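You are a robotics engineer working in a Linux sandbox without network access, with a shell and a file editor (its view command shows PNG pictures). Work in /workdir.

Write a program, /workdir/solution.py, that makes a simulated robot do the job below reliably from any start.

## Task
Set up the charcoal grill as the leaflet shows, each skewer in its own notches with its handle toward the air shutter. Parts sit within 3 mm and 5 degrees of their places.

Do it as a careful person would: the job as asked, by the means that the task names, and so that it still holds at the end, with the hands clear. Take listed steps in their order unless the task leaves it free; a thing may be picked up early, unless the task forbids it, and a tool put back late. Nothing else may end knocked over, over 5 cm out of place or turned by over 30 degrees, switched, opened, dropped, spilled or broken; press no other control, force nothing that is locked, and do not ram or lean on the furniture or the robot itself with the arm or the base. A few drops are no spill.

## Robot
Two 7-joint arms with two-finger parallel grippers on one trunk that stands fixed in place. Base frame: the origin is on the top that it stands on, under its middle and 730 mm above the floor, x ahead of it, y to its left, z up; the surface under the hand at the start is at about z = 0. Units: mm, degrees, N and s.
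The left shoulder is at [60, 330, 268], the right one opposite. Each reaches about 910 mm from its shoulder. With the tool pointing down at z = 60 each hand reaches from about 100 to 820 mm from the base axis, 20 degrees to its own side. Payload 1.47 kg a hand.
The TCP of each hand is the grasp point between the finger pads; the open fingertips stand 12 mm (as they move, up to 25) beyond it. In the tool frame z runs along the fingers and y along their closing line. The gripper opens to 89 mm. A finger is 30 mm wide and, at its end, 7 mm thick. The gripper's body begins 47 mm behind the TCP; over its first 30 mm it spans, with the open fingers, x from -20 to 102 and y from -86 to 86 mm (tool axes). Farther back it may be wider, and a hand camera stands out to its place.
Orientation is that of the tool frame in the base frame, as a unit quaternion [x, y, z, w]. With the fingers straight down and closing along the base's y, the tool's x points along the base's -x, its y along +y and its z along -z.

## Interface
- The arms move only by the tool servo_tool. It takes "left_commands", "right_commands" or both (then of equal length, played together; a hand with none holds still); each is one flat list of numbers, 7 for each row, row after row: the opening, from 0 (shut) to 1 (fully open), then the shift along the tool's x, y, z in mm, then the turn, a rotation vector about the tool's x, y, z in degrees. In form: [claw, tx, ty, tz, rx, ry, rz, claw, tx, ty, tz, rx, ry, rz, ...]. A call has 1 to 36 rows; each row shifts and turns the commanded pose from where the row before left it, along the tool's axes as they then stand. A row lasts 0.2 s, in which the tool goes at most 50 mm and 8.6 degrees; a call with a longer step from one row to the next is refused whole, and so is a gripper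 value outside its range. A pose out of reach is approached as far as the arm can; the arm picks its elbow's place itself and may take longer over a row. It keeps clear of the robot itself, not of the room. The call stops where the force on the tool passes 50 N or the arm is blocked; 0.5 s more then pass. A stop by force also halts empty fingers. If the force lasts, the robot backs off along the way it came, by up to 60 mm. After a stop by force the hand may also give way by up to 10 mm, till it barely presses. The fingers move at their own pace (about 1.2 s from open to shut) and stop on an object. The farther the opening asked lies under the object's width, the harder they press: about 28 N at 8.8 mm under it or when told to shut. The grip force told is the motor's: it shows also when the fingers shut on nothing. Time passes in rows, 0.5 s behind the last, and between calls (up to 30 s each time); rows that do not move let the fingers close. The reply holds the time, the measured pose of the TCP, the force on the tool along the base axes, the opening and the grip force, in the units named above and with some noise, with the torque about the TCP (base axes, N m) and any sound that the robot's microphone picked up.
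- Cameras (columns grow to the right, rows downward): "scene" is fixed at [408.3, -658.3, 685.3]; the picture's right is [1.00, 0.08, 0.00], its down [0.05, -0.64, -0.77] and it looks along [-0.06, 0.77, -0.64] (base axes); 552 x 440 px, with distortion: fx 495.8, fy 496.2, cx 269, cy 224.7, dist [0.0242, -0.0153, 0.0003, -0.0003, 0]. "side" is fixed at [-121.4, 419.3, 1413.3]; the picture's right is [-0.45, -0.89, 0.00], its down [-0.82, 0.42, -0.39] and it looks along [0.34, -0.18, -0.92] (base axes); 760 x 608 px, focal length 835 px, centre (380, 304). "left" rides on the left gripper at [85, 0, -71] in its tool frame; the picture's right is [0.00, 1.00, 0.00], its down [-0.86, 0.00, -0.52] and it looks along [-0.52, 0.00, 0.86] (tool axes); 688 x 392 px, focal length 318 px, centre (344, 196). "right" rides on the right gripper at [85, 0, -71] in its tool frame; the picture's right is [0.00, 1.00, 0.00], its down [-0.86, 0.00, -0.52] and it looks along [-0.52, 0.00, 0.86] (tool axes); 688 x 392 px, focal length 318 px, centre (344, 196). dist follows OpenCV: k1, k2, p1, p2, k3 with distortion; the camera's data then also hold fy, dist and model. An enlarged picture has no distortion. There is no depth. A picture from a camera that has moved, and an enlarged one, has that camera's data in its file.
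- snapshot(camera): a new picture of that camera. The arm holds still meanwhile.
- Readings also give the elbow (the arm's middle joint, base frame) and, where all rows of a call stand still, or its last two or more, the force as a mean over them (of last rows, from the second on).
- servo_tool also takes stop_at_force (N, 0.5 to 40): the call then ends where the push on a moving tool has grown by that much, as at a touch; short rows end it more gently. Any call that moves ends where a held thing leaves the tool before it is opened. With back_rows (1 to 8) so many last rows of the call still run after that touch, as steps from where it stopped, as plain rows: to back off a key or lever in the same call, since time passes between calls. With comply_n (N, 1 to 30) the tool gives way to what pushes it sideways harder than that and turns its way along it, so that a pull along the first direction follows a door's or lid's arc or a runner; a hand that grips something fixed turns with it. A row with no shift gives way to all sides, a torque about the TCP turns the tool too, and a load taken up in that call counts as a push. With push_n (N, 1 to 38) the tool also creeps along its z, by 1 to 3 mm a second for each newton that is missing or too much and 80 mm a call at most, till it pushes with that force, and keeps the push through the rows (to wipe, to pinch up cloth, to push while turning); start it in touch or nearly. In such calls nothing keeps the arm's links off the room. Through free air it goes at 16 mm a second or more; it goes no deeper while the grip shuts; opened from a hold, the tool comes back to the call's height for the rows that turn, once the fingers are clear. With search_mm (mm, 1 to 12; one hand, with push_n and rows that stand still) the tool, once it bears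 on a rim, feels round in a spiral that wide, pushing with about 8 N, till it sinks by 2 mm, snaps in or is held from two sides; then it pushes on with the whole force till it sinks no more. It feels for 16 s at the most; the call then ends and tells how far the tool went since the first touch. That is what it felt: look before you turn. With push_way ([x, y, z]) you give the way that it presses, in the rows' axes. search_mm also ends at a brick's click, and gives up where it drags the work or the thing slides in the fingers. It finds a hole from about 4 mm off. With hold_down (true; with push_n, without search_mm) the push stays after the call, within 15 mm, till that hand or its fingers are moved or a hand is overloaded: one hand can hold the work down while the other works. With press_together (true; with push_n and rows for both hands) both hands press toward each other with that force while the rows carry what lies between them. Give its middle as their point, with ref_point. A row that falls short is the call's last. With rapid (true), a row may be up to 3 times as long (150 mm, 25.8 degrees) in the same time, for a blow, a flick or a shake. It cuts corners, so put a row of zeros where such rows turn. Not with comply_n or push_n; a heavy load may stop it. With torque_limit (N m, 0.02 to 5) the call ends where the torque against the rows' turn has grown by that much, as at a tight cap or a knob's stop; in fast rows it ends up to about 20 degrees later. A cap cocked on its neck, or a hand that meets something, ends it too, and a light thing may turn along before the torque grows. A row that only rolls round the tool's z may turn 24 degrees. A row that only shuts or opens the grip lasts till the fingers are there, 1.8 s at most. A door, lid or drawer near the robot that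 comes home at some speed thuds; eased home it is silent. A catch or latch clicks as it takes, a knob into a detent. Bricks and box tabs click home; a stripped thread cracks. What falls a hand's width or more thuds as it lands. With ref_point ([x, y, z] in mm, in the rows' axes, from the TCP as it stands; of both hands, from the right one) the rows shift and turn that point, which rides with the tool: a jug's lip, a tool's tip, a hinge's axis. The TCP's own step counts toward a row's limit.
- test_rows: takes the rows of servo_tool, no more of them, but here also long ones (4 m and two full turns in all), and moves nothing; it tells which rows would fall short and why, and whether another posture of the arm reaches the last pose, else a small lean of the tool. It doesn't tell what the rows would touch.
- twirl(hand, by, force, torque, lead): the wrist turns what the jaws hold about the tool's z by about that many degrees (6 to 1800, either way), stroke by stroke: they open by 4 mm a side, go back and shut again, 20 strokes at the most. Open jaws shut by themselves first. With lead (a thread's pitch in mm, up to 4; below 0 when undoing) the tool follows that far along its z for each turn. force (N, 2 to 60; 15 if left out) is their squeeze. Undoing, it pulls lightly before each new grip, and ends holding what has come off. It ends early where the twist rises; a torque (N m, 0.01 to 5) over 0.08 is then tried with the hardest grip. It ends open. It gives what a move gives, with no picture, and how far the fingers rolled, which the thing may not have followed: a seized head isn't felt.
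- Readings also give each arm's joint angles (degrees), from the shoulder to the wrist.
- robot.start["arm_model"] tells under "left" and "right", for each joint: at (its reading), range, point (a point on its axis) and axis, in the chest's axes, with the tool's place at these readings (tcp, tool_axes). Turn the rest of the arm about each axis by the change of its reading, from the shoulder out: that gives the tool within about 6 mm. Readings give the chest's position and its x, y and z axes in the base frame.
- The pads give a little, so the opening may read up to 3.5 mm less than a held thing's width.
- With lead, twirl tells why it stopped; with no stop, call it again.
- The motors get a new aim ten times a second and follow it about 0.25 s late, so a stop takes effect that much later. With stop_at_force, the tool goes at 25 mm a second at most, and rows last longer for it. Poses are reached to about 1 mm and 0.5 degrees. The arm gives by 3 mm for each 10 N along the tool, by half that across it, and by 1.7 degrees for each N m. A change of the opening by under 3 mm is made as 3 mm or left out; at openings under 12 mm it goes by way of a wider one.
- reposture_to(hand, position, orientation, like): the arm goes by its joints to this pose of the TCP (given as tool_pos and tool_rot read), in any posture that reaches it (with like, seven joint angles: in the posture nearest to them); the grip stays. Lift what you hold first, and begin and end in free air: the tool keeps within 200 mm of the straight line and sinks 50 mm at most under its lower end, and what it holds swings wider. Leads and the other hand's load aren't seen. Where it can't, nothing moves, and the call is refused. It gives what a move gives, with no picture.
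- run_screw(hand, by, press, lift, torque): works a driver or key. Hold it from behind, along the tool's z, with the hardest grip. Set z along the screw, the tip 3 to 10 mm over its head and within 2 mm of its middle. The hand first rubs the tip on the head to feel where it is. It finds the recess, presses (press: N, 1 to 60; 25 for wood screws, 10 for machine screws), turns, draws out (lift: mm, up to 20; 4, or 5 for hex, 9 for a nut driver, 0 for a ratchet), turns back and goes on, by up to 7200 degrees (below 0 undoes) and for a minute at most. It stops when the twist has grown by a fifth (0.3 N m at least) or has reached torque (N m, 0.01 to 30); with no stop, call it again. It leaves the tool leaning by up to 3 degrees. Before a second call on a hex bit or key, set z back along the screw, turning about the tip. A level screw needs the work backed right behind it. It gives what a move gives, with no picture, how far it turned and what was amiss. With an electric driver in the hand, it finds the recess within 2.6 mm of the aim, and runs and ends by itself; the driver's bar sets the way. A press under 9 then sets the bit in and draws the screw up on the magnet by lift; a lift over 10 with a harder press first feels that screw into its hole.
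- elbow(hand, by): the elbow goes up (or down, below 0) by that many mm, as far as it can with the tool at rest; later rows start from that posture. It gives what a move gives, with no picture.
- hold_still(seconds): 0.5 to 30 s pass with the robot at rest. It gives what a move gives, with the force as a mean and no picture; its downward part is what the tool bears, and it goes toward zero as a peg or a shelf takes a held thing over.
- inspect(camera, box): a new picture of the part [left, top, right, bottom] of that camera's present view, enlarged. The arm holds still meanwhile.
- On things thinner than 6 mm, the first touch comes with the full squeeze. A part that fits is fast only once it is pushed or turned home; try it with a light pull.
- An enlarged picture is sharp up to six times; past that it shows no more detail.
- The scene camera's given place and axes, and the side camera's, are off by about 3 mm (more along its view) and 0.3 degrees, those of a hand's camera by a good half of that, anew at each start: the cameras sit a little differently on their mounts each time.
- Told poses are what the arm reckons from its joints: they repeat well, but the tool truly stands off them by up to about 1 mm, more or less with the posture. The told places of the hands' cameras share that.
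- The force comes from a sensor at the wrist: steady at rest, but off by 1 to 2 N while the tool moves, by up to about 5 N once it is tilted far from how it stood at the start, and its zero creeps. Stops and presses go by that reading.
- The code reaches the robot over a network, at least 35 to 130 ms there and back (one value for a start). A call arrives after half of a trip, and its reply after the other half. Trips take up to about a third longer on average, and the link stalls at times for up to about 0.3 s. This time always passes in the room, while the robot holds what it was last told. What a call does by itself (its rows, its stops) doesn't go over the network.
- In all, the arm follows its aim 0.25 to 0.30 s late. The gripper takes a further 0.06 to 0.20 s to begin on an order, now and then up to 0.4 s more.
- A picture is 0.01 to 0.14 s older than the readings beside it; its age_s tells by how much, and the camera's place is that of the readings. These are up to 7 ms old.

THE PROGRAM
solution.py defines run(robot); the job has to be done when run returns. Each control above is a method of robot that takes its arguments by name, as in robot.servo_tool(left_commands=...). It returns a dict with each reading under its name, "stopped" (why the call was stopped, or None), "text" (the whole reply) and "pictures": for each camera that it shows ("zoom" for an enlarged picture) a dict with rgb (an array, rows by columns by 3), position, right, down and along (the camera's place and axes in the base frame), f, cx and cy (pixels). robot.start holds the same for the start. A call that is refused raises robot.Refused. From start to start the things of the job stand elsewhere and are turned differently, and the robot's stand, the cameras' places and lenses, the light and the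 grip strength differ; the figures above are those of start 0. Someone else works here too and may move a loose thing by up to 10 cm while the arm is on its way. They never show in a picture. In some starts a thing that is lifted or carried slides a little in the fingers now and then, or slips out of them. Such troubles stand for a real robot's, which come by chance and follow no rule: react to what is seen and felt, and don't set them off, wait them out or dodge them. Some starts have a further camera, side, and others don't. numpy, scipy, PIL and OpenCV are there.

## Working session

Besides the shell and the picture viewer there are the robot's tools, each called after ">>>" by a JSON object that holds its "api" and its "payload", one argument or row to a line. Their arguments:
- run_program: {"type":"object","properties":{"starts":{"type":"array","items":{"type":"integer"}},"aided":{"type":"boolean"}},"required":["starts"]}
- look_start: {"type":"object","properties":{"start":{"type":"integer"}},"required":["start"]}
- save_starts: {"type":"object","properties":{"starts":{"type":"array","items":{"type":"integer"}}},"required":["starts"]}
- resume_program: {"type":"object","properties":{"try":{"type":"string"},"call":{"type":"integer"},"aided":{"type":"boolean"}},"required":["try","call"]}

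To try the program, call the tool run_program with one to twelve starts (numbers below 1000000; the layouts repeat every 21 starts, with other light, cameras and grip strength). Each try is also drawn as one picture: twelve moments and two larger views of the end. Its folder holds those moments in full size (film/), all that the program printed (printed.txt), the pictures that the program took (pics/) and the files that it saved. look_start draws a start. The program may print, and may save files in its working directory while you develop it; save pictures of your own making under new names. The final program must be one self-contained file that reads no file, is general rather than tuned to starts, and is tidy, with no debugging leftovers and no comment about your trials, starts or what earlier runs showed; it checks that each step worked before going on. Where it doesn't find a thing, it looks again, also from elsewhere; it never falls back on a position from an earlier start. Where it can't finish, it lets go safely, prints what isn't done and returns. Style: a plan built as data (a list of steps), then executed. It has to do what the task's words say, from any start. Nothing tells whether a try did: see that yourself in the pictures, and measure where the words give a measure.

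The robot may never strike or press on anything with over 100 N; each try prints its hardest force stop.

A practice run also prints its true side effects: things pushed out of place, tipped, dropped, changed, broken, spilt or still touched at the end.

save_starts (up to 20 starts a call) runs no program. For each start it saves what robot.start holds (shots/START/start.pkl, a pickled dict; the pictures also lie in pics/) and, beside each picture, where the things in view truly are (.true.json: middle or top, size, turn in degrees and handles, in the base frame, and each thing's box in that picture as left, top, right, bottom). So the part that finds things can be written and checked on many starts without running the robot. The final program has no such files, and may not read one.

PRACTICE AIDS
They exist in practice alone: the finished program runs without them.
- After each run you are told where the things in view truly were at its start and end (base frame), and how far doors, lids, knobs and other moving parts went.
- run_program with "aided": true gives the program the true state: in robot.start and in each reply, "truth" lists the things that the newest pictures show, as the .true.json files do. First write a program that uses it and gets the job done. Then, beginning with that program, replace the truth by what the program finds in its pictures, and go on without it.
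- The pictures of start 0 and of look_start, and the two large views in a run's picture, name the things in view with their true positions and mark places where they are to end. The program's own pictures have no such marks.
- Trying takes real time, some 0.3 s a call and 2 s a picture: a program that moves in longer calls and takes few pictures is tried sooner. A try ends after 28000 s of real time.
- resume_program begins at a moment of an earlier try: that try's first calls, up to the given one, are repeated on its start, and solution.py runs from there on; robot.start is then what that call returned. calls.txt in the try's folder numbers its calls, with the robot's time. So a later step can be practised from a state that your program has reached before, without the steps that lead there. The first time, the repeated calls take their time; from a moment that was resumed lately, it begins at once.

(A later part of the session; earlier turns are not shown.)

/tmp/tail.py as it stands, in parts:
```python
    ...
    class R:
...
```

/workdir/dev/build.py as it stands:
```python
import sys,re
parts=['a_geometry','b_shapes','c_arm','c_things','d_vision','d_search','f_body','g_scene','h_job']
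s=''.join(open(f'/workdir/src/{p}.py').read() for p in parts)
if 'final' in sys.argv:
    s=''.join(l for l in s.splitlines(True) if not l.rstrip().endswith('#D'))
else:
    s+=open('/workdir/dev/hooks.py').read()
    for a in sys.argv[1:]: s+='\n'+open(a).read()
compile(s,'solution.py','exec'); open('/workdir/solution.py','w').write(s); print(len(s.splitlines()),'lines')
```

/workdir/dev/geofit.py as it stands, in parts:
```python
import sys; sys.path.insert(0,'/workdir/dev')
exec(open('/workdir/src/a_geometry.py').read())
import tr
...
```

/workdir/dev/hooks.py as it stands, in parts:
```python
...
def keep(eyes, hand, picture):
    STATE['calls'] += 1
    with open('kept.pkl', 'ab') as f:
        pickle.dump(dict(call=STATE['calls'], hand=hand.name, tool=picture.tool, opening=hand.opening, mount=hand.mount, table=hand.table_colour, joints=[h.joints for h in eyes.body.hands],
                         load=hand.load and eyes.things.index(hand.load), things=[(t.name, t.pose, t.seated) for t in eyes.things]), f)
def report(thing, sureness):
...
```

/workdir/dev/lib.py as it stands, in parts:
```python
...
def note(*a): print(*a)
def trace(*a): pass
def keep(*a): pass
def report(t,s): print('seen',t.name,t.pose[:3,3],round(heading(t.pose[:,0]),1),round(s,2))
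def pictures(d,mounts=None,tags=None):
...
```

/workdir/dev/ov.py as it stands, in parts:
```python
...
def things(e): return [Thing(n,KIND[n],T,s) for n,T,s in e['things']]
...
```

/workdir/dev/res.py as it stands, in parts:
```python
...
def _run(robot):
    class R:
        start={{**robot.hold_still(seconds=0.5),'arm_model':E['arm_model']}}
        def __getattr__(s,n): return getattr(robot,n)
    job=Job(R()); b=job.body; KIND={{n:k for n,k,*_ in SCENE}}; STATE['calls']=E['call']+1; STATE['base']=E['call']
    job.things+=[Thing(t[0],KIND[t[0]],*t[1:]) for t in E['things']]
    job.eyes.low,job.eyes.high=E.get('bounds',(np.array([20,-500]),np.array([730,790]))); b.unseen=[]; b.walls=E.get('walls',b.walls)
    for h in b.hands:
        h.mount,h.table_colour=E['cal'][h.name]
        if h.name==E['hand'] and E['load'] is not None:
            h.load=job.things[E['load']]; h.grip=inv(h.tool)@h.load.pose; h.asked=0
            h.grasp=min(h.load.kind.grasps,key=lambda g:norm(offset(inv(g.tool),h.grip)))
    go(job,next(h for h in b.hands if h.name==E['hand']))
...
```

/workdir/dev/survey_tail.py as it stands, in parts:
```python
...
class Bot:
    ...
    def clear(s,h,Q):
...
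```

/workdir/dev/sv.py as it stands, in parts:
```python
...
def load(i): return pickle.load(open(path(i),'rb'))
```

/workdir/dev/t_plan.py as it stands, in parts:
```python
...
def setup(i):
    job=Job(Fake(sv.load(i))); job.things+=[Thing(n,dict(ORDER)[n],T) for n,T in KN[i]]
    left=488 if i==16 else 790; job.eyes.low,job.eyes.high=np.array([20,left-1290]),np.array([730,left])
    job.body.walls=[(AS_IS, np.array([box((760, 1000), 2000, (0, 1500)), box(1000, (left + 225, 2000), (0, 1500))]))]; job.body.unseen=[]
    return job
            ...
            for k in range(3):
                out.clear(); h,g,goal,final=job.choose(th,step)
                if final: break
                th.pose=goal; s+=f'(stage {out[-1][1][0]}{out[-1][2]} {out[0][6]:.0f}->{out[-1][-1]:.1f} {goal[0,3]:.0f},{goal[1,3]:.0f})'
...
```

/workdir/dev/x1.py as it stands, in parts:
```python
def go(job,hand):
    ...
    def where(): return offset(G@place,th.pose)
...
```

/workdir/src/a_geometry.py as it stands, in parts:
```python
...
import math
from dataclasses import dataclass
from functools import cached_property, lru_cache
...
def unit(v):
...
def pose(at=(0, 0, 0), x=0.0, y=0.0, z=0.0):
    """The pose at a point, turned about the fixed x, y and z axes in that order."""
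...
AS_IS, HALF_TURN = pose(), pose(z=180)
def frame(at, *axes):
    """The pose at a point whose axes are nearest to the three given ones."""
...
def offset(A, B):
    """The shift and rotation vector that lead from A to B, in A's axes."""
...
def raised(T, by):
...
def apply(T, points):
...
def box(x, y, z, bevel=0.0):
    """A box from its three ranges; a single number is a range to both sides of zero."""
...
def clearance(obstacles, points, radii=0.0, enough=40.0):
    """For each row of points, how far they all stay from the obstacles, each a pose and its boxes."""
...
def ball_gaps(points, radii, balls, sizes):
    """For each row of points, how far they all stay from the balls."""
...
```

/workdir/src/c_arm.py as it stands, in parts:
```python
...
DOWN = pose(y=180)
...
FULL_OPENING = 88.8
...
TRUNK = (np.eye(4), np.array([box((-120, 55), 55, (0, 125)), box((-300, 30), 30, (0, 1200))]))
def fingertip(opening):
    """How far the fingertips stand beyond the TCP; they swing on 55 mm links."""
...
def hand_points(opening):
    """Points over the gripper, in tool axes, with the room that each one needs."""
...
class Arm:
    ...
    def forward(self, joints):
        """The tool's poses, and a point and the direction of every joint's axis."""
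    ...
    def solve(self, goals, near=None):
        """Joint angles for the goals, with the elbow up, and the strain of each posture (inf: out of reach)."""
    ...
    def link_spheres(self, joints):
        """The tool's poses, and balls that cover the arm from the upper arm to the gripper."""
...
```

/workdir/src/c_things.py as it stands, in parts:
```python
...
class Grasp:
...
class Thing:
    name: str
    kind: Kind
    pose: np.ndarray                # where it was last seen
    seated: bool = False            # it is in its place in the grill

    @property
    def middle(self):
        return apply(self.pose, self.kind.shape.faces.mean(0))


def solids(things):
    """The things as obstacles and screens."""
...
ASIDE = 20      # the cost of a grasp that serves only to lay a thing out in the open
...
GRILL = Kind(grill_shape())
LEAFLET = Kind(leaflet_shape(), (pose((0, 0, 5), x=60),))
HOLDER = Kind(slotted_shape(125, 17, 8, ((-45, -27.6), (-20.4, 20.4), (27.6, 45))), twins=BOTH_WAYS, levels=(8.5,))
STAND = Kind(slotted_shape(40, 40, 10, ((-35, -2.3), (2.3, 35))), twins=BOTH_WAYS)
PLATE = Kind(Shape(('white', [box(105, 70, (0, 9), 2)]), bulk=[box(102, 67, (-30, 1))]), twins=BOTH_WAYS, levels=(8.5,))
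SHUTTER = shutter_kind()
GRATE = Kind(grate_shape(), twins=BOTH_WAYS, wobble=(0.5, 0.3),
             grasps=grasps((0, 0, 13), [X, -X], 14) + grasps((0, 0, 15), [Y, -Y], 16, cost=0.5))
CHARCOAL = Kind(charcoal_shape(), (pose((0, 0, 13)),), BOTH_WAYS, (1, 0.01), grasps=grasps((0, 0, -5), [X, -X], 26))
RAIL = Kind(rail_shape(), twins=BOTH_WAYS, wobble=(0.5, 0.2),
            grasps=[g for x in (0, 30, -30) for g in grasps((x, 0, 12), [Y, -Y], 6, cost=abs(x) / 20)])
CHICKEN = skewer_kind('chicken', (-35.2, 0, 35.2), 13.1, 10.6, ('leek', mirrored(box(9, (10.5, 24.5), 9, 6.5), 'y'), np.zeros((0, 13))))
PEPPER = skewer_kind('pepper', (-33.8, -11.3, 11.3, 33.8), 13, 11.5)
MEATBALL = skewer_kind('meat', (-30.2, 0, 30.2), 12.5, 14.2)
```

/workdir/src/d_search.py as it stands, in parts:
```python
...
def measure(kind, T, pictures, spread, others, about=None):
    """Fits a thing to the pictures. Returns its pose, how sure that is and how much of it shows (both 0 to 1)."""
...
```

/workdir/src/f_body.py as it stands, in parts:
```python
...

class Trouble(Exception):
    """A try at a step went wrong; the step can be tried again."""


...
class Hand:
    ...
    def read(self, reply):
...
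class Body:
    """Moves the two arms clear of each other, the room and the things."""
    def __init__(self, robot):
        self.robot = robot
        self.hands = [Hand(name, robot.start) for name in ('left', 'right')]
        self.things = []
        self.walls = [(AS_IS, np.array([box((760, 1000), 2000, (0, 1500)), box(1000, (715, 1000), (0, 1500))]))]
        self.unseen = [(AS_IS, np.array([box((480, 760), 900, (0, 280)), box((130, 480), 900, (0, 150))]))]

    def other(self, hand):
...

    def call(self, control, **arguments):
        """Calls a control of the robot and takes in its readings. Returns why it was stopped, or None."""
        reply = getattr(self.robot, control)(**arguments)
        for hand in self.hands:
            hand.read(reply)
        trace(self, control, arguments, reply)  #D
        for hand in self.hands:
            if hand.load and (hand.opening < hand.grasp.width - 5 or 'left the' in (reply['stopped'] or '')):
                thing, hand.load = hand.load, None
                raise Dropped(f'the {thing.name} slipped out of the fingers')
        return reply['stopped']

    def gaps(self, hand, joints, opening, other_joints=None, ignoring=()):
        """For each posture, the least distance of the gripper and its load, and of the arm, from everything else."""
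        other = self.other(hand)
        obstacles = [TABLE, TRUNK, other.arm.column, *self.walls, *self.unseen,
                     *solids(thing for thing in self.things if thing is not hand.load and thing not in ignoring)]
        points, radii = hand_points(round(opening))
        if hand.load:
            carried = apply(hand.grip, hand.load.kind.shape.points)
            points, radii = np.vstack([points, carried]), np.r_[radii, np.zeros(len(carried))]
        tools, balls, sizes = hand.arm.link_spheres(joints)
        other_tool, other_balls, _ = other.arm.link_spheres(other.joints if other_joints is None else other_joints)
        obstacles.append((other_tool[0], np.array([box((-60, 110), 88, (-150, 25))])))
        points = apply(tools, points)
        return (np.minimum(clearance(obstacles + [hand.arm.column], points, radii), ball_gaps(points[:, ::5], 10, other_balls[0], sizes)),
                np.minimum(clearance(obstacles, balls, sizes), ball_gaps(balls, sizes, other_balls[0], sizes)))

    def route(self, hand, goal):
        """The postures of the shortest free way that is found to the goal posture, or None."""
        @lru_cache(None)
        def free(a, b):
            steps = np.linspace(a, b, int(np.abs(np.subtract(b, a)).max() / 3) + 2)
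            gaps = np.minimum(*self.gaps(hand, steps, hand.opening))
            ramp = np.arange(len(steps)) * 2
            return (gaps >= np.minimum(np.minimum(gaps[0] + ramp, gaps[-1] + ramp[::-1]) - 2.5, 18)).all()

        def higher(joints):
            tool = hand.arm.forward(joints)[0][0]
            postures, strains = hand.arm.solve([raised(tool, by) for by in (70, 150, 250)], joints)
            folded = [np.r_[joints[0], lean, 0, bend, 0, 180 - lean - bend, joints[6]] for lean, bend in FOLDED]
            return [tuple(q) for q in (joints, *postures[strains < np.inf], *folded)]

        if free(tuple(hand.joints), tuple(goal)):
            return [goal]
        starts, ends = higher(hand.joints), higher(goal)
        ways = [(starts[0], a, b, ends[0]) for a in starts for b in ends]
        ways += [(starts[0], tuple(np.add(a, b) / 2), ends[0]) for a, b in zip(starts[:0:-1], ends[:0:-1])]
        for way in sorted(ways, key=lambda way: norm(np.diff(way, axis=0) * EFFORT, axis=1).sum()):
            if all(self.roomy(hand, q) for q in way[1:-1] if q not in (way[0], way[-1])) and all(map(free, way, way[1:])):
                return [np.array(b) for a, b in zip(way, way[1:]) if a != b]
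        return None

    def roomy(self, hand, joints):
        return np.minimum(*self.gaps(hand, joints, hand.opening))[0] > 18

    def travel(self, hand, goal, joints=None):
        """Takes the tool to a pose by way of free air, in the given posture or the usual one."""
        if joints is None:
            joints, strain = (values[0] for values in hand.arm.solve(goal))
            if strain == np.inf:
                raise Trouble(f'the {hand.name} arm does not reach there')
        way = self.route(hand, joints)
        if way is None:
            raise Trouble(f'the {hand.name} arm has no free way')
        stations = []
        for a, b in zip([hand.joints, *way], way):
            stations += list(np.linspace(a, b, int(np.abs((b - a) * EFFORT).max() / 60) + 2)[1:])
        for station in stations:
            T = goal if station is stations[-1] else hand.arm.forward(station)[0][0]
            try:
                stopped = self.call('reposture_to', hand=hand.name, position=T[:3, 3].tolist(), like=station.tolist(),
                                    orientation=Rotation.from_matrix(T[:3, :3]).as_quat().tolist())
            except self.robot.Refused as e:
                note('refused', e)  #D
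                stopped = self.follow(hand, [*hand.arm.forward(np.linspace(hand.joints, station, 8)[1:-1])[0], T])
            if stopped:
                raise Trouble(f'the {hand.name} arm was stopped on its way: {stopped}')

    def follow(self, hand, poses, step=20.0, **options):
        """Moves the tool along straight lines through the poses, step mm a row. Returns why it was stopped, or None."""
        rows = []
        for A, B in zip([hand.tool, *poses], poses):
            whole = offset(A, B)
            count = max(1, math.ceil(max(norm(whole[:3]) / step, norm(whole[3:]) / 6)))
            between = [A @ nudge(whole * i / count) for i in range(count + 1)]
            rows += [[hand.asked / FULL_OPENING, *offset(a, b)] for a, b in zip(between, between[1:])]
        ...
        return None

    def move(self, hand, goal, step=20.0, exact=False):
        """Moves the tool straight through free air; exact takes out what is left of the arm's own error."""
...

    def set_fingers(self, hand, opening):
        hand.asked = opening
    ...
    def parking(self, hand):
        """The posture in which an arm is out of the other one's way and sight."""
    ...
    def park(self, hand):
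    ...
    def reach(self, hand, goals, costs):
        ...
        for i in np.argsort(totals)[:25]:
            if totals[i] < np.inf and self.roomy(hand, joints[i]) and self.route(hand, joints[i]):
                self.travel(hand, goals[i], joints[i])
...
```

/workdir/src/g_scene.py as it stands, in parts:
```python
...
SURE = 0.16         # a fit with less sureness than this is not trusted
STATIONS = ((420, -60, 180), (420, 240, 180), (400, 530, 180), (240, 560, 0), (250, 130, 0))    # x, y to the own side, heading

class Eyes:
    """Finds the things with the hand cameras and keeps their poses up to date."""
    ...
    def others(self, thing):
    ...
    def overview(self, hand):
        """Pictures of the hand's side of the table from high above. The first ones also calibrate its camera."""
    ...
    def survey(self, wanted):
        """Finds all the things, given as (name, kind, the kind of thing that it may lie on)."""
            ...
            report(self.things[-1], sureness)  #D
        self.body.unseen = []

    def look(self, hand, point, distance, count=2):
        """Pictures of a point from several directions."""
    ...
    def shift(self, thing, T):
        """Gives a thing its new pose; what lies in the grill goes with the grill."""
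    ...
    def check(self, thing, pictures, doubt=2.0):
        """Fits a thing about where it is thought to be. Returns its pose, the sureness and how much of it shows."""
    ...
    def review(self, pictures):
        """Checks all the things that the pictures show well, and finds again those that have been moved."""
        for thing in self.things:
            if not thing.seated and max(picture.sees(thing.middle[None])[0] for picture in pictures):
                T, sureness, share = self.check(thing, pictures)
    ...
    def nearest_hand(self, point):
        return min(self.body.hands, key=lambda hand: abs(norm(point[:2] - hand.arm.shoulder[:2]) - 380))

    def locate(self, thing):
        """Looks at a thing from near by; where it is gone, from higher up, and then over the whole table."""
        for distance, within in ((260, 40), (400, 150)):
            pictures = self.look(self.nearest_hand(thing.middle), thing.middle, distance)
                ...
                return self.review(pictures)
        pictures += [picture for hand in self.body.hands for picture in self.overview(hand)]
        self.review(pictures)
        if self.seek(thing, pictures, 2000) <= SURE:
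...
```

```bash
cd /workdir; cp -r src /tmp/src_v1; python3 - <<'E'
import re
def sub(f,a,b,n=1):
    s=open(f).read(); assert a in s,(f,a); open(f,'w').write(s.replace(a,b,n))
f='src/f_body.py'
sub(f,"""        self.unseen = [(AS_IS, np.array([box((480, 760), 900, (0, 280)), box((130, 480), 900, (0, 150))]))]
""","""        self.keep_off = [LOW_AIR, FAR_AIR]
""")
sub(f,"""class Trouble(Exception):""","""# The arms travel above the low air, where a thing may have been moved to, and until the leaflet is found, above the far air.
LOW_AIR = (AS_IS, np.array([box((130, 760), 900, (0, 135))]))
FAR_AIR = (AS_IS, np.array([box((480, 760), 900, (0, 280))]))


class Trouble(Exception):""")
sub(f,"""            if hand.load and (hand.opening < hand.grasp.width - 5 or 'left the' in (reply['stopped'] or '')):""",
"""            if hand.load and hand.opening < hand.grasp.width / 2:""")
sub(f,"""other_joints=None, ignoring=()):""","""other_joints=None, ignoring=(), avoiding=()):""")
sub(f,"""*self.walls, *self.unseen,""","""*self.walls, *avoiding,""")
sub(f,"""        return (np.minimum(clearance(obstacles + [hand.arm.column], points, radii), ball_gaps(points[:, ::5], 10, other_balls[0], sizes)),
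                np.minimum(clearance(obstacles, balls, sizes), ball_gaps(balls, sizes, other_balls[0], sizes)))
""","""        other_balls, other_sizes = np.vstack([other_balls[0], other.arm.shoulder]), np.r_[sizes + 35, 150]
        return (np.minimum(clearance(obstacles + [hand.arm.column], points, radii), ball_gaps(points[:, ::5], 10, other_balls, other_sizes)),
                np.minimum(clearance(obstacles, balls, sizes), ball_gaps(balls, sizes, other_balls, other_sizes)))

    def room(self, hand, joints):
        \"\"\"For each posture on a journey, the least distance from everything.\"\"\"
        return np.minimum(*self.gaps(hand, joints, hand.opening, avoiding=self.keep_off))
""")
sub(f,"""np.minimum(*self.gaps(hand, steps, hand.opening))""","self.room(hand, steps)")
sub(f,"""all(self.roomy(hand, q) for q in way[1:-1] if q not in (way[0], way[-1]))""","all(self.room(hand, q)[0] > 18 for q in way[1:-1] if q not in (way[0], way[-1]))")
sub(f,"""    def roomy(self, hand, joints):
        return np.minimum(*self.gaps(hand, joints, hand.opening))[0] > 18

""","")
sub(f,"self.roomy(hand, joints[i])","self.room(hand, joints[i])[0] > 18")
sub(f,"""        rows = []
        for A, B""","""        rows = []
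        before = hand.tool  #D
        for A, B""")
sub(f,"""            if stopped:
                return stopped
        return None
""","""            landed(hand, before, poses[-1], stopped, options)  #D
            if stopped:
                return stopped
        return None
""")
s=open(f).read(); a=s.index("    def move(self"); b=s.index("    def set_fingers")
s=s[:a]+'''    def move(self, hand, goal, step=20.0, **options):
        """Moves the tool straight through what should be free air."""
        stopped = self.follow(hand, [goal], step, **options)
        if stopped:
            raise Trouble(f'the {hand.name} arm was stopped: {stopped}')
        error = offset(hand.tool, goal)
        if norm(error[:3]) > 4 or norm(error[3:]) > 3:
            raise Trouble(f'the {hand.name} arm falls short')

    def adjust(self, hand, goal):
        """Takes out what is left of the arm's own error."""
        for _ in range(4):
            error = offset(hand.tool, goal)
            if norm(error[:3]) > 0.7 or norm(error[3:]) > 0.3:
                self.move(hand, goal)

    def feel_down(self, hand):
        """Presses the load lightly down and feels round until it sinks in."""
        self.call('servo_tool', **{hand.name + '_commands': [0.0] * 21}, push_n=4, search_mm=3, push_way=(-hand.tool[2, :3]).tolist())

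'''+s[b:]
open(f,'w').write(s)

f='src/g_scene.py'
sub(f,"self.body.unseen = []","self.body.keep_off = [LOW_AIR]")
sub(f,"""        return min(self.body.hands, key=lambda hand: abs(norm(point[:2] - hand.arm.shoulder[:2]) - 380))""",
"""        free = [hand for hand in self.body.hands if not hand.load]
        return min(free, key=lambda hand: abs(norm(point[:2] - hand.arm.shoulder[:2]) - 380))""")
sub(f,"((260, 40), (400, 150))","((290, 40), (400, 150))")
sub(f,"""        pictures += [picture for hand in self.body.hands for picture in self.overview(hand)]
        self.review""","""        pictures += [picture for hand in self.body.hands if not hand.load for picture in self.overview(hand)]
        self.review""")
sub(f,"""            if not thing.seated and max(""","""            if not thing.seated and not self.body.holder(thing) and max(""")
f='src/f_body.py'
sub(f,"""    def call(self, control""","""    def holder(self, thing):
        return next((hand for hand in self.hands if hand.load is thing), None)

    def call(self, control""")
f='src/c_things.py'
sub(f,"""    seated: bool = False            # it is in its place in the grill""","""    seated: bool = False            # it has been put into the grill""")
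E
cat > src/h_job.py <<'E'


# ---------------------------------------------------------------- the job

@dataclass(eq=False)
class Step:
    name: str
    kind: Kind
    place: np.ndarray       # in the grill's frame
    entry: float            # how high above its place the part first comes near the grill
    drop: float = 0.0       # how far it slides down its guides by itself
    snug: bool = False      # it goes into a slot, which may have to be felt for


SCENE = [('grill', GRILL, None), ('leaflet', LEAFLET, None), ('rail holder', HOLDER, None), ('shutter stand', STAND, None),
         ('plate', PLATE, None), ('grate', GRATE, None), ('pepper skewer', PEPPER, PLATE), ('chicken skewer', CHICKEN, PLATE),
         ('meatball skewer', MEATBALL, PLATE), ('rail', RAIL, HOLDER), ('rail', RAIL, HOLDER),
         ('charcoal stick', CHARCOAL, PLATE), ('charcoal stick', CHARCOAL, PLATE), ('air shutter', SHUTTER, PLATE)]

PLAN = [
    Step('air shutter into its guides', SHUTTER, pose((0, -70, 14)), entry=48, drop=29, snug=True),
    Step('grate onto the ledges', GRATE, pose((0, 0, 66)), entry=46.2, snug=True),
    Step('first charcoal stick onto the grate', CHARCOAL, pose((-61.2, 0, 85), z=90), entry=6),
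    Step('second charcoal stick onto the grate', CHARCOAL, pose((61.2, 0, 85), z=90), entry=6),
    Step('back rail into its brackets', RAIL, pose((0, 58.5, 112.2)), entry=10.4, snug=True),
    Step('front rail into its brackets', RAIL, pose((0, -58.5, 112.2)), entry=10.4, snug=True),
    Step('chicken skewer into the left notches', CHICKEN, pose((-65, 0, 130)), entry=8),
    Step('pepper skewer into the middle notches', PEPPER, pose((0, 0, 130)), entry=8),
    Step('meatball skewer into the right notches', MEATBALL, pose((65, 0, 130)), entry=8),
]
CARRY = 160         # the height at which a part's lowest point travels
TRIES = 8           # for each step
GUARD = 8           # N; a way down through free air ends at this push


def lift(kind, T):
    """How far a thing is raised from a pose before it travels."""
    return max(CARRY - apply(T, kind.shape.points)[:, 2].min(), 45)


class Job:
    def __init__(self, robot):
        self.body = Body(robot)
        self.eyes = Eyes(self.body)
        self.things = self.body.things
        self.parts = {}                 # the part that each step has put into the grill
        self.setbacks = Counter()       # of the hands and the grasps, in the present step

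    @property
    def grill(self):
        return self.things[0]

    def places(self, step):
        """The poses in which a step's part may be let go."""
        return [raised(self.grill.pose @ step.place @ twin, step.drop) for twin in step.kind.twins]

    # -- choosing

    def costs(self, hand, thing, poses, grasps):
        """How awkward each grasp is (inf: impossible) on the thing in each of the poses, and on the way up from them."""
        body, other = self.body, self.body.other(hand)
        tools = np.array([T @ grasp.tool for T in poses for grasp in grasps])
        opening = hand.opening if hand.load else max(grasp.opening for grasp in grasps)
        joints, costs = hand.arm.solve(tools)
        for share in (0, 0.5, 1):
            rows = np.flatnonzero(costs < np.inf)
            if len(rows) == 0:
                break
            joints[rows], strains = hand.arm.solve(raised(tools[rows], share * lift(thing.kind, poses[0])), joints[rows])
            fingers, links = body.gaps(hand, joints[rows], opening, body.parking(other), [thing])
            tight = np.where((fingers > 1) & (links > 0), (np.maximum(6 - fingers, 0) / 3) ** 2, np.inf)
            costs[rows] = np.maximum(costs[rows], strains + tight)
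        habits = [grasp.cost / 2 + self.setbacks[hand] + self.setbacks[grasp] for grasp in grasps]
        return costs.reshape(len(poses), len(grasps)) + habits

    def choose(self, thing, step):
        """The hand and the grasp for a thing, and a spot to lay it on first if it cannot go straight to its place."""
        hands, grasps = self.body.hands, thing.kind.grasps
        picks = np.array([self.costs(hand, thing, [thing.pose], grasps)[0] for hand in hands])
        puts = np.array([self.costs(hand, thing, self.places(step), grasps).min(0) for hand in hands])
        totals = picks + puts
        h, g = np.unravel_index(totals.argmin(), totals.shape)
        note('choose', thing.name, hands[h].name, g, 0, 'cost', totals.min().round(1), 'pick', picks.min(1).round(1), 'put', puts.min(1).round(1))  #D
        direct = hands[h], grasps[g], None
        if totals.min() < min(picks.min() + puts.min() + 5, ASIDE):
            return direct
        if picks.min() + puts.min() == np.inf:
            raise Trouble(f'no hand can get at the {thing.name} or at its place')
        useful = np.unique(np.r_[np.argsort(picks.min(0))[:3], np.argsort(puts.min(0))[:3]])
        for spots in np.array_split(self.free_spots(thing), 4):
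            there = np.array([self.costs(hand, thing, spots, [grasps[i] for i in useful]) for hand in hands])
            bring, fetch = there + picks[:, None, useful], (there + puts[:, None, useful]).min((0, 2))
            both = bring + fetch[:, None]
            if both.min() < 2 * (picks.min() + puts.min()) + 8:
                h, s, g = np.unravel_index(both.argmin(), both.shape)
                note('stage', hands[h].name, useful[g], spots[s][:3, 3], both.min())  #D
                return hands[h], grasps[useful[g]], spots[s]
        if totals.min() == np.inf:
            raise Trouble(f'there is no way to bring the {thing.name} to its place')
        return direct

    def free_spots(self, thing):
        """Poses in which the thing could be laid on the table, those with the most room about them first."""
        eyes = self.eyes
        grid = [(x, y, 0) for x in range(180, 620, 40) for y in np.arange(eyes.low[1] + 130, eyes.high[1] - 130, 40)]
        spots = np.array([pose(at, z=yaw) @ thing.kind.rests[0] for at in grid for yaw in range(0, 360, 30)])
        obstacles = solids(eyes.others(thing)) + [TRUNK] + [hand.arm.column for hand in self.body.hands]
        room = clearance(obstacles, apply(spots, thing.kind.shape.faces[:60]), enough=70.0)
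        merit = room - np.abs(spots[:, 1, 3]) / 8 - np.abs(spots[:, 0, 3] - 400) / 8 + np.random.default_rng(0).uniform(0, 30, len(room))
        return spots[room > 20][np.argsort(-merit[room > 20])][:240]

    def easiest(self, hand, poses):
        """Which of the poses the hand can best bring its load to, as it holds it now."""
        held = Grasp(inv(hand.grip), hand.grasp.width, 0)
        costs = self.costs(hand, hand.load, poses, [held])[:, 0] + [norm(offset(hand.load.pose, T)[3:]) / 180 for T in poses]
        if costs.min() == np.inf:
            raise Trouble(f'the {hand.name} hand cannot bring the {hand.load.name} there')
        return poses[costs.argmin()]

    # -- handling

    def hover(self, hand, tool, height):
        """Travels to a height above a pose of the tool, in the posture that leads straight down to it."""
        above = raised(tool, height)
        self.body.park(self.body.other(hand))
        self.body.travel(hand, above, hand.arm.solve(above, hand.arm.solve(tool)[0])[0][0])

    def pick(self, hand, thing, grasp):
        body, eyes, height = self.body, self.eyes, lift(thing.kind, thing.pose)
        self.hover(hand, thing.pose @ grasp.tool, height)
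        planned = thing.pose
        eyes.review([eyes.picture(hand)])
        note('from above', offset(planned, thing.pose))  #D
        if norm(offset(planned, thing.pose)[:3]) > 6 or self.costs(hand, thing, [thing.pose], [grasp])[0, 0] == np.inf:
            raise Trouble(f'the {thing.name} or something beside it has been moved')
        body.set_fingers(hand, grasp.opening)
        body.move(hand, raised(thing.pose @ grasp.tool, 45), 5, stop_at_force=GUARD)
        T, sureness, _ = eyes.check(thing, [eyes.picture(hand)], 1.5)
        note('before grasp', offset(thing.pose, T), sureness)  #D
        if sureness < FAINT or norm(T[:3, 3] - thing.pose[:3, 3]) > 6:
            raise Trouble(f'the {thing.name} has been moved')
        thing.pose = T
        body.adjust(hand, raised(T @ grasp.tool, 40))
        if body.follow(hand, [T @ grasp.tool], 4, stop_at_force=5) and hand.tool[2, 3] > (T @ grasp.tool)[2, 3] + 3:
            raise Trouble(f'the fingers met something beside the {thing.name}')
        note('at grasp', offset(T @ grasp.tool, hand.tool))  #D
        body.set_fingers(hand, 0)
        note('width', hand.opening, hand.force)  #D
        if not max(grasp.width - 4, 2) < hand.opening < grasp.width + 3:
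            raise Trouble(f'the fingers missed the {thing.name}')
        hand.load, hand.grasp, hand.grip = thing, grasp, inv(grasp.tool)
        body.move(hand, raised(hand.tool, 45), 8)
        self.see_load(hand, eyes.picture(hand))
        body.move(hand, raised(hand.tool, height - 45), 15)

    def see_load(self, hand, picture):
        """Measures how the thing sits in the fingers; they let it shift only in the plane of their pads."""
        thing = hand.load
        pads = hand.tool @ pose((fingertip(hand.grasp.width) - 8) * Z)
        fits = [measure(thing.kind, thing.pose, [picture], (doubt, 0.3, doubt, 0.3, 1.5 * doubt, 0.3), self.eyes.others(thing), pads)
                for doubt in (1.5, 5)]
        T, sureness, _ = fits[int(fits[1][1] > 1.3 * fits[0][1])]
        note('in hand', *[x for F, s, _ in fits for x in (offset(hand.grasp.tool, inv(F) @ hand.tool), s)], hand.force)  #D
        if sureness < FAINT / 2:
            raise Trouble(f'the {thing.name} has shifted in the fingers')
        thing.pose, hand.grip = T, inv(hand.tool) @ T

    def lower(self, hand, goal, entry, snug=False):
        """Lowers the load gently from just above the entry to the goal. Tells whether it got there."""
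        tool = goal @ inv(hand.grip)
        self.body.move(hand, raised(tool, entry + 3), 5, stop_at_force=GUARD)
        self.body.adjust(hand, raised(tool, entry + 3))
        note('entry', offset(raised(goal, entry + 3), hand.load.pose), hand.force, hand.moment)  #D
        for feeling in (False, False, True, True) if snug else (False, False):
            if feeling:
                self.body.feel_down(hand)
            else:
                self.body.follow(hand, [raised(tool, -1.5)], 1.2, stop_at_force=4)
            note('felt' if feeling else 'lowered', offset(goal, hand.load.pose), hand.force, hand.moment)  #D
            if hand.load.pose[2, 3] < goal[2, 3] + 2.5:
                return True
        return False

    def withdraw(self, hand):
        """Lets go and takes the hand straight up into free air."""
        hand.load = None
        self.body.set_fingers(hand, min(max(hand.opening + 12, hand.asked), FULL_OPENING))
        self.body.follow(hand, [raised(hand.tool, max(CARRY + 25 - hand.tool[2, 3], 45))], 10)
        self.body.set_fingers(hand, FULL_OPENING)

    def over_grill(self, hand, step):
        """Brings the load over its place, measuring the grill and the grip. Returns the place, or None if the grill is gone."""
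        place = self.easiest(hand, self.places(step))
        height, place = lift(step.kind, place), inv(self.grill.pose) @ place
        self.hover(hand, self.grill.pose @ place @ inv(hand.grip), height)
        for last in (False, True):
            if last:
                self.body.move(hand, raised(self.grill.pose @ place @ inv(hand.grip), step.entry - step.drop + 8), 5, stop_at_force=GUARD)
            picture = self.eyes.picture(hand)
            self.see_load(hand, picture)
            T, sureness, _ = self.eyes.check(self.grill, [picture], 1.5)
            note('grill', offset(self.grill.pose, T), sureness)  #D
            if sureness < FAINT:
                return None
            self.eyes.shift(self.grill, T)
        return self.grill.pose @ place

    def insert(self, hand, step):
        thing = hand.load
        for _ in range(3):
            goal = self.over_grill(hand, step)
            if goal is not None and self.lower(hand, goal, step.entry - step.drop, step.snug):
                thing.pose, thing.seated, self.parts[step] = raised(goal, -step.drop), True, thing
                return self.withdraw(hand)
            self.body.move(hand, raised(hand.tool, lift(thing.kind, thing.pose)), 8)
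            if goal is None:
                self.eyes.locate(self.grill)
        raise Trouble(f'the {thing.name} does not go in')

    def lay_down(self, hand, spot):
        self.hover(hand, spot @ inv(hand.grip), lift(hand.load.kind, spot))
        self.eyes.review([self.eyes.picture(hand)])
        if clearance(solids(self.eyes.others(hand.load)), apply(spot, hand.load.kind.shape.points)[None])[0] < 8:
            raise Trouble(f'the spot for the {hand.load.name} is no longer free')
        self.lower(hand, spot, 15)
        self.withdraw(hand)

    def clear_hands(self):
        """Lays down what the hands hold, on a free spot or else right below, and takes them up into free air."""
        for hand in self.body.hands:
            with suppress(Trouble):
                if hand.load:
                    self.body.set_fingers(hand, 0)
                    self.body.move(hand, raised(hand.tool, lift(hand.load.kind, hand.load.pose)), 8)
                    self.lay_down(hand, self.easiest(hand, self.free_spots(hand.load)))
            with suppress(Trouble):
                if hand.load:
                    self.body.follow(hand, [raised(hand.tool, -hand.tool[2, 3])], 4, stop_at_force=5)
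            if hand.asked < FULL_OPENING:
                self.withdraw(hand)

    # -- carrying out the plan

    def verify(self, step):
        """Looks at the part of a step; it and any earlier part that is seen out of its place count as not done."""
        eyes, thing = self.eyes, self.parts[step]
        pictures = eyes.look(eyes.nearest_hand(thing.middle), thing.middle, 280)
        T, sureness, _ = eyes.check(self.grill, pictures)
        if sureness > SURE:
            eyes.shift(self.grill, T)
        else:
            eyes.locate(self.grill)
            pictures = eyes.look(eyes.nearest_hand(thing.middle), thing.middle, 280)
        for earlier, part in list(self.parts.items()):
            T, sureness, share = measure(part.kind, part.pose, pictures, (2, 2, 2, 1, 1, 1), eyes.others(part))
            error = offset(part.pose, T)
            note('PLACED' if part is thing else '  still', earlier.name, error, sureness, share)  #D
            astray = norm(error[:3]) > 2.4 or norm(error[3:]) > 4
            if part is thing and (astray or sureness < FAINT):
                part.pose, part.seated = T, False
                del self.parts[earlier]

    def attempt(self, step):
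        """One try at a step: its part is put in its place, or else laid out so that the next try can do that."""
        loose = [thing for thing in self.things if thing.kind is step.kind and not thing.seated]
        thing = min(loose, key=lambda thing: norm(thing.middle - self.grill.middle))
        self.eyes.locate(thing)
        hand, grasp, spot = self.choose(thing, step)
        try:
            self.pick(hand, thing, grasp)
            if spot is not None:
                return self.lay_down(hand, spot)
            self.insert(hand, step)
        except Trouble:
            self.setbacks.update([hand, grasp])
            raise
        self.verify(step)

    def carry_out(self, plan):
        tries = Counter()
        while (step := next((step for step in plan if step not in self.parts), None)) and tries[step] < TRIES:
            if not tries[step]:
                self.setbacks.clear()
            tries[step] += 1
            try:
                self.attempt(step)
            except Trouble as trouble:
                print(f'{step.name}: {trouble}')
                note('TROUBLE', trouble)  #D
                self.clear_hands()


def run(robot):
    job = Job(robot)
    try:
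        job.eyes.survey(SCENE)
        job.eyes.locate(job.grill)
        job.carry_out(PLAN)
    except Trouble as trouble:
        print(trouble)
    job.clear_hands()
    missing = [step.name for step in PLAN if step not in job.parts]
    print('Not done: ' + '; '.join(missing) if missing else 'The grill is set up.')
E
python3 - <<'E'
def sub(f,a,b,n=1):
    s=open(f).read(); assert a in s,(f,a); open(f,'w').write(s.replace(a,b,n))
sub('/workdir/src/a_geometry.py',"from dataclasses","from collections import Counter\nfrom contextlib import suppress\nfrom dataclasses")
sub('/workdir/src/g_scene.py',"STATIONS =","FAINT = 0.09        # with less than this, a thing is not where it was expected\nSTATIONS =")
sub('/workdir/dev/hooks.py',"things=[(t.name","bounds=(eyes.low,eyes.high), walls=eyes.body.walls, things=[(t.name")
sub('/workdir/dev/hooks.py',"def report(","""def landed(hand, before, goal, stopped, options):
    with open('landed.pkl', 'ab') as f: pickle.dump((STATE['calls'], hand.name, before, goal, hand.tool, stopped, options), f)
def report(""")
sub('/workdir/dev/lib.py',"def keep(","def landed(*a): pass\ndef keep(")
f='/workdir/dev/t_plan.py'
sub(f,"job.body.unseen=[]","job.body.keep_off=[LOW_AIR]")
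sub(f,"h,g,goal,final=job.choose(th,step)\n                if final: break","h,g,goal=job.choose(th,step)\n                if goal is None: break")
sub('/workdir/dev/res.py',"b.unseen=[]","b.keep_off=[LOW_AIR]")
E
time dev/py dev/t_plan.py $(seq 0 20)
```

```text
 1 air  r1 0.3 | iron l7 0.6 | char l5 0.4 | char r5 0.4 | notc l5 1.0 | notc l5 1.0 | chic l2 1.3 | (stage r3 24->4.0 500,-170)pepp l0 0.2 | meat r0 0.1 |  6s
 2 (stage l25 inf->22.1 498,-188)air  l1 1.6 | iron l2 0.4 | char l7 1.4 | char l5 0.4 | notc l0 1.1 | notc l2 0.4 | (stage r2 24->5.1 500,-130)chic l4 3.0 | pepp l0 1.2 | meat r2 1.5 |  6s
 6 (stage l8 24->43.6 580,114)(stage l1 23->23.4 580,114)(stage l1 23->23.4 580,114)air  l6 23.3 | iron l2 0.4 | char l5 1.5 | char r5 0.4 | notc l5 0.0 | notc l7 0.4 | chic l2 1.5 | pepp l2 1.4 | meat l5 4.3 |  8s
 7 (stage r1 24->23.5 580,114)(stage l1 23->23.4 580,114)(stage l1 23->23.4 580,114)air  l6 23.3 | iron l17 0.9 | char l7 1.1 | char r0 0.4 | notc l5 1.0 | notc l5 1.5 | chic l2 1.4 | (stage r0 21->2.2 580,30)pepp l0 1.0 | meat l0 0.1 |  9s
 8 (stage r18 inf->20.2 422,-348)air  r1 0.2 | iron l5 0.0 | char r5 0.4 | char l0 0.4 | notc l5 0.9 | notc l5 1.1 | chic l2 1.8 | pepp r4 3.2 | meat l0 0.1 |  6s
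10 (stage l1 23->23.4 580,114)(stage l1 23->23.3 580,114)(stage l1 23->23.3 580,114)air  l6 23.3 | iron l7 0.4 | char l5 1.1 | char r0 0.4 | notc l0 0.8 | notc l6 0.8 | chic l2 1.4 | pepp l4 3.6 | meat l2 1.3 |  7s
11 air shutter put [482.15 103.41   2.29] 132
     left 29 [2.9] [-12.] [-5.] {'clay table grill': -12} {'clay table grill': -5}
     left 56 [1.7] [-13.] [-11.] {'clay table grill': -13} {'trunk': -6, 'clay table grill': -11}
     right 57 [0.6] [-4.] [-18.] {'clay table grill': -4} {}
     right 51 [0.6] [-8.] [-18.] {'clay table grill': -8} {}
12 air shutter pick [350.89  25.5    1.82] 85
     left 38 [0.] [1.] [40.] {'clay table grill': 1} {}
     left 33 [0.] [1.] [40.] {'clay table grill': 1} {}
     right 33 [0.] [1.] [40.] {'clay table grill': 1} {}
     right 38 [0.] [1.] [40.] {'clay table grill': 1} {}
13 (stage l1 23->23.5 422,-152)(stage r1 23->23.3 422,-152)(stage r1 23->23.3 422,-152)air  r6 23.3 | iron l2 0.4 | char l7 1.3 | char l5 0.7 | notc l0 1.0 | notc l2 1.7 | chic l4 3.9 | pepp l2 1.3 | meat l0 0.2 |  8s
14 (stage l1 inf->23.4 420,-414)(stage l1 23->23.4 420,-414)(stage l1 23->23.4 420,-414)air  l6 23.3 | iron l0 0.3 | char l0 1.0 | char r5 0.4 | notc l5 0.9 | notc l0 1.6 | chic l2 2.4 | pepp l2 1.5 | meat l0 0.4 |  8s
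15 air  l2 2.3 | iron l7 0.4 | char l5 0.4 | char r5 0.4 | notc l0 0.0 | notc l0 0.9 | chic r0 1.6 | pepp l0 0.2 | (stage r15 22->20.1 380,30)meat l0 0.1 |  7s
16 air  r1 2.9 | iron l7 0.4 | char r0 0.4 | char r5 0.4 | notc l5 0.0 | notc r2 0.6 | (stage r52 24->24.8 460,-32)chic r0 0.1 | pepp r0 0.1 | (stage r92 24->24.5 460,-32)meat r0 0.8 |  8s
17 air  r1 0.3 | iron l7 0.5 | char l0 1.0 | char r0 0.4 | notc l0 0.0 | notc l0 1.0 | chic l4 3.2 | (stage r75 20->20.1 580,30)pepp r0 0.1 | meat l0 0.1 |  7s
18 (stage r28 inf->20.9 542,8)air  l1 0.9 | iron l5 0.4 | char l5 0.4 | char l2 1.0 | notc l5 0.0 | notc l5 0.9 | chic r0 0.8 | pepp l0 0.1 | (stage r4 25->2.9 580,-50)meat l0 1.4 |  8s
19 (stage r38 inf->22.6 420,-414)air  l1 0.6 | iron l0 0.0 | char r0 0.4 | char r5 0.4 | notc l5 0.0 | notc l5 1.0 | chic r2 1.3 | pepp l0 0.1 | meat r0 0.9 |  6s
20 (stage l17 inf->22.2 562,32)air  r1 0.7 | iron l7 0.4 | char r0 0.4 | char r0 0.4 | notc l5 0.9 | notc l5 1.0 | chic r2 2.5 | (stage r72 23->20.6 420,-290)pepp r0 0.1 | meat r0 0.1 |  9s
real	2m20.672s
user	2m18.709s
sys	0m1.571s
```

```bash
cd /workdir; cat > dev/x2.py <<'E'
def _run(robot):
    job=Job(robot); b=job.body; L,R=b.hands; out=[]
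    import re
    for park in ((105,0,85),(105,25,105),(150,0,85)):
        turn,lean,bend=park
        q=np.array((L.arm.sense*turn,lean,0,bend,0,180-lean-bend,L.joints[6])); b.travel(L,L.arm.forward(q)[0][0],q)
        for yaw,tilt in ((0,0),(180,0),(90,0),(180,45)):
          for start,way in (((420,330,0),-X),((330,60,0),unit([-1,1,0]))):
            O=pose(z=yaw)@DOWN if not tilt else pose(y=tilt)@DOWN
            try: b.travel(R,pose(np.add(start,(0,0,330)))@O)
            except Trouble as e: note(park,yaw,tilt,start,e); continue
            for z in (100,200,330):
                A=pose(np.add(start,(0,0,z)))@O; B=pose(300*way)@A
                r=robot.test_rows(right_commands=[1,*offset(R.tool,A),1,*offset(A,B)])
                note(park,yaw,tilt,start,z,re.sub(r'(left|right)_[^\n]*\n?|chest[^\n]*\n?','',r['text']).replace('\n','|')[:260])
                out.append((park,yaw,tilt,A,B,L.joints,R.joints,r['text']))
        b.park(R)
    pickle.dump(out,open('probe.pkl','wb'))
E
sed -i 's/np.r_\[sizes + 35, 150\]/np.r_[sizes + OTHER[0], OTHER[1]]/' src/f_body.py; sed -i 's/^class Trouble(Exception):/OTHER = [0, 100]\nclass Trouble(Exception):/' src/f_body.py; python3 dev/build.py dev/x2.py
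```

```text
1524 lines
```

>>> {"api": "run_program", "payload": {
  "starts": [0]
}}

```text
start 0: the program ran to its end; ended at 31 s after 25 calls; force stops 0; side effects: none; picture: runs/012_start0/film.png
truly, at the start (base frame, mm): clay table grill middle [278.0, 135.0, 62.0], turned -97.0 degrees; iron fire grate middle [267.0, 525.0, 16.0], turned 117.0 degrees; air shutter middle [613.0, -119.0, 4.0], turned -63.0 degrees; notched rail middle [402.0, 452.0, 20.0], turned -89.0 degrees; charcoal stick middle [559.0, 72.0, 13.0], turned -92.0 degrees; notched rail middle [450.0, 453.0, 20.0], turned -89.0 degrees; charcoal stick middle [467.0, -201.0, 13.0], turned -40.0 degrees; chicken skewer middle [147.0, -68.0, 16.0], turned -98.0 degrees; pepper skewer middle [224.0, -196.0, 21.0], turned 22.0 degrees; meatball skewer middle [458.0, 62.0, 13.0], turned -35.0 degrees; shutter stand middle [445.0, -85.0, 20.0], turned -90.0 degrees; skewer plate middle [249.0, -155.0, 5.0], turned -99.0 degrees
truly, at the end (base frame, mm): clay table grill middle [278.0, 135.0, 62.0], turned -97.0 degrees; iron fire grate middle [267.0, 525.0, 16.0], turned 117.0 degrees; air shutter middle [613.0, -119.0, 4.0], turned -63.0 degrees; notched rail middle [402.0, 452.0, 20.0], turned -89.0 degrees; charcoal stick middle [559.0, 72.0, 13.0], turned -92.0 degrees; notched rail middle [450.0, 453.0, 20.0], turned -89.0 degrees; charcoal stick middle [467.0, -201.0, 13.0], turned -40.0 degrees; chicken skewer middle [147.0, -68.0, 16.0], turned -98.0 degrees; pepper skewer middle [224.0, -196.0, 21.0], turned 22.0 degrees; meatball skewer middle [458.0, 62.0, 13.0], turned -35.0 degrees
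Traceback (most recent call last):
  File "solution.py", line 1502, in run
    try: _run(robot)
         ~~~~^^^^^^^
  File "solution.py", line 1512, in _run
    q=np.array((L.arm.sense*turn,lean,0,bend,0,180-lean-bend,L.joints[6])); b.travel(L,L.arm.forward(q)[0][0],q)
                                                                            ~~~~~~~~^^^^^^^^^^^^^^^^^^^^^^^^^^^^
  File "solution.py", line 975, in travel
    raise Trouble(f'the {hand.name} arm has no free way')
<run_path>.Trouble: the left arm has no free way
```

```bash
cd /workdir; cat runs/012_start0/log.txt | cut -c1-330 | head -30; ls runs/012_start0
```

```text
[4 7s] (105, 0, 85) 0 0 (420, 330, 0) the right arm does not reach there
[5 9s] (105, 0, 85) 0 0 (330, 60, 0) 100 right hand would fall short: row 2 (row 2: the arm would meet the other arm; short by 52.0 mm and 0.0 degrees; no clear posture reaches the last pose from here)
[5 9s] (105, 0, 85) 0 0 (330, 60, 0) 200 right hand would fall short: row 2 (row 2: the arm would meet the other arm; short by 83.0 mm and 0.0 degrees; no clear posture reaches the last pose from here)
[5 9s] (105, 0, 85) 0 0 (330, 60, 0) 330 right hand would fall short: row 2 (row 2: the arm would meet the other arm; short by 88.0 mm and 0.0 degrees; no clear posture reaches the last pose from here)
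[5 9s] (105, 0, 85) 180 0 (420, 330, 0) the right arm does not reach there
[7 15s] (105, 0, 85) 180 0 (330, 60, 0) 100 right hand would fall short: row 2 (row 2: the arm would meet the other arm; short by 52.0 mm and 0.0 degrees; no clear posture reaches the last pose from here)
[7 15s] (105, 0, 85) 180 0 (330, 60, 0) 200 right hand would fall short: row 2 (row 2: the arm would meet the other arm; short by 83.0 mm and 0.0 degrees; no clear posture reaches the last pose from here)
[7 15s] (105, 0, 85) 180 0 (330, 60, 0) 330 right hand would fall short: row 2 (row 2: the arm would meet the other arm; short by 89.0 mm and 0.0 degrees; no clear posture reaches the last pose from here)
[7 15s] (105, 0, 85) 90 0 (420, 330, 0) the right arm does not reach there
[8 18s] (105, 0, 85) 90 0 (330, 60, 0) 100 right hand would fall short: row 2 (row 2: the arm would meet the other arm; short by 52.0 mm and 0.0 degrees; no clear posture reaches the last pose from here)
[8 18s] (105, 0, 85) 90 0 (330, 60, 0) 200 right hand would fall short: row 2 (row 2: the arm would meet the other arm; short by 55.0 mm and 0.0 degrees; no clear posture reaches the last pose from here)
[8 18s] (105, 0, 85) 90 0 (330, 60, 0) 330 right hand would fall short: row 2 (row 2: the arm would meet the other arm; short by 61.0 mm and 0.0 degrees; no clear posture reaches the last pose from here; it does with the tool turned by [30.0, 0.0, 0.0] degrees about the base axes)
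[8 18s] (105, 0, 85) 180 45 (420, 330, 0) the right arm does not reach there
[10 26s] (105, 0, 85) 180 45 (330, 60, 0) 100 right hand would fall short: row 2 (row 2: the arm would meet the robot's body; short by 36.0 mm and 0.0 degrees; no clear posture reaches the last pose from here)
[10 26s] (105, 0, 85) 180 45 (330, 60, 0) 200 right hand would fall short: row 2 (row 2: the arm would meet the other arm; short by 48.0 mm and 0.0 degrees; no clear posture reaches the last pose from here)
[10 26s] (105, 0, 85) 180 45 (330, 60, 0) 330 right hand would fall short: row 2 (row 2: the arm would meet the other arm; short by 61.0 mm and 0.0 degrees; no clear posture reaches the last pose from here)
[13 31s] Traceback (most recent call last):
  File "solution.py", line 1502, in run
    try: _run(robot)
         ~~~~^^^^^^^
  File "solution.py", line 1512, in _run
    q=np.array((L.arm.sense*turn,lean,0,bend,0,180-lean-bend,L.joints[6])); b.travel(L,L.arm.forward(q)[0][0],q)
                                                                            ~~~~~~~~^^^^^^^^^^^^^^^^^^^^^^^^^^^^
  File "solution.py", line 975, in travel
    raise Trouble(f'the {hand.name} arm has no free way')
<run_path>.Trouble: the left arm has no free way

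[13 31s] cpu 0.6
calls.txt
film
film.png
log.txt
pics
printed.txt
replies.txt
solution.py
```

```bash
cd /workdir; cat > dev/t3.py <<'E'
from t_plan import *
job=setup(0); b=job.body; L,R=b.hands
L.joints=np.array([-94.4,-0.2,-10.5,85.3,-0.2,94.9,10.0]); _,B2,s=L.arm.link_spheres(L.joints); S=L.arm.shoulder
way=unit([-1,1,0]); data=[]
for yaw,tilt,shorts in ((0,0,(52,83,88)),(180,0,(52,83,89)),(90,0,(52,55,61)),(180,45,(36,48,61))):
    for z,sh in zip((100,200,330),shorts):
        data.append(((yaw,tilt,z),pose(np.array([330,60,z])+(300-sh)*way)@(pose(z=yaw)@DOWN if not tilt else pose(y=tilt)@DOWN),88.8))
data.append(('s3',frame([253.6,305.3,194.3],*Rotation.from_quat([0.997,0.071,-0.001,-0.002]).as_matrix().T),3))
for k,T,op in data:
    q,st=R.arm.solve(T); _,B,s=R.arm.link_spheres(q); P,r=hand_points(op); P=apply(T,P)
    d=norm(B[0][:,None]-B2[0],axis=-1)-s[:,None]-s; i,j=np.unravel_index(d.argmin(),d.shape)
    print(k,T[:3,3].round(),st.round(1),'hand-shoulder',norm(P-S,axis=1).min().round(),'hand-axis',norm((P-S)[:,:2],axis=1).min().round(),'ball-shoulder',(norm(B[0]-S,axis=1)-s).min().round(),'ball-ball',d.min().round(),i,j,'hand-ball',ball_gaps(P[None],10,B2[0],s).round(),'trunk',clearance([TRUNK],B,s,200).round(), 'wrist',B[0][2].round())
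E
dev/py dev/t3.py
```

```text
(0, 0, 100) [155. 235. 100.] [0.] hand-shoulder 73.0 hand-axis 70.0 ball-shoulder 82.0 ball-ball 14.0 9 0 hand-ball [79.] trunk [0] wrist [142. 160. 347.]
(0, 0, 200) [177. 213. 200.] [0.] hand-shoulder 102.0 hand-axis 101.0 ball-shoulder 142.0 ball-ball 36.0 8 0 hand-ball [29.] trunk [17] wrist [161. 139. 447.]
(0, 0, 330) [180. 210. 330.] [0.] hand-shoulder 135.0 hand-axis 105.0 ball-shoulder 236.0 ball-ball 55.0 8 1 hand-ball [19.] trunk [18] wrist [164. 136. 577.]
(180, 0, 100) [155. 235. 100.] [0.] hand-shoulder 73.0 hand-axis 70.0 ball-shoulder 82.0 ball-ball 14.0 9 0 hand-ball [79.] trunk [0] wrist [142. 160. 347.]
(180, 0, 200) [177. 213. 200.] [0.] hand-shoulder 106.0 hand-axis 101.0 ball-shoulder 142.0 ball-ball 36.0 8 0 hand-ball [29.] trunk [17] wrist [161. 139. 447.]
(180, 0, 330) [181. 209. 330.] [0.] hand-shoulder 136.0 hand-axis 107.0 ball-shoulder 236.0 ball-ball 56.0 8 1 hand-ball [20.] trunk [18] wrist [164. 135. 577.]
(90, 0, 100) [155. 235. 100.] [inf] hand-shoulder 73.0 hand-axis 70.0 ball-shoulder 82.0 ball-ball 14.0 9 0 hand-ball [80.] trunk [0] wrist [142. 160. 347.]
(90, 0, 200) [157. 233. 200.] [inf] hand-shoulder 80.0 hand-axis 73.0 ball-shoulder 119.0 ball-ball 8.0 8 0 hand-ball [7.] trunk [6] wrist [144. 158. 447.]
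(90, 0, 330) [161. 229. 330.] [inf] hand-shoulder 111.0 hand-axis 79.0 ball-shoulder 220.0 ball-ball 28.0 8 1 hand-ball [-5.] trunk [7] wrist [147. 154. 577.]
(180, 45, 100) [143. 247. 100.] [0.2] hand-shoulder 98.0 hand-axis 71.0 ball-shoulder 173.0 ball-ball 127.0 2 0 hand-ball [99.] trunk [37] wrist [283. 189. 309.]
(180, 45, 200) [152. 238. 200.] [0.2] hand-shoulder 106.0 hand-axis 83.0 ball-shoulder 185.0 ball-ball 113.0 7 0 hand-ball [39.] trunk [50] wrist [296. 175. 405.]
(180, 45, 330) [161. 229. 330.] [0.2] hand-shoulder 115.0 hand-axis 95.0 ball-shoulder 252.0 ball-ball 111.0 7 0 hand-ball [32.] trunk [61] wrist [313. 160. 527.]
s3 [254. 305. 194.] [0.] hand-shoulder 134.0 hand-axis 133.0 ball-shoulder 166.0 ball-ball 44.0 2 0 hand-ball [61.] trunk [13] wrist [232. 232. 441.]
```

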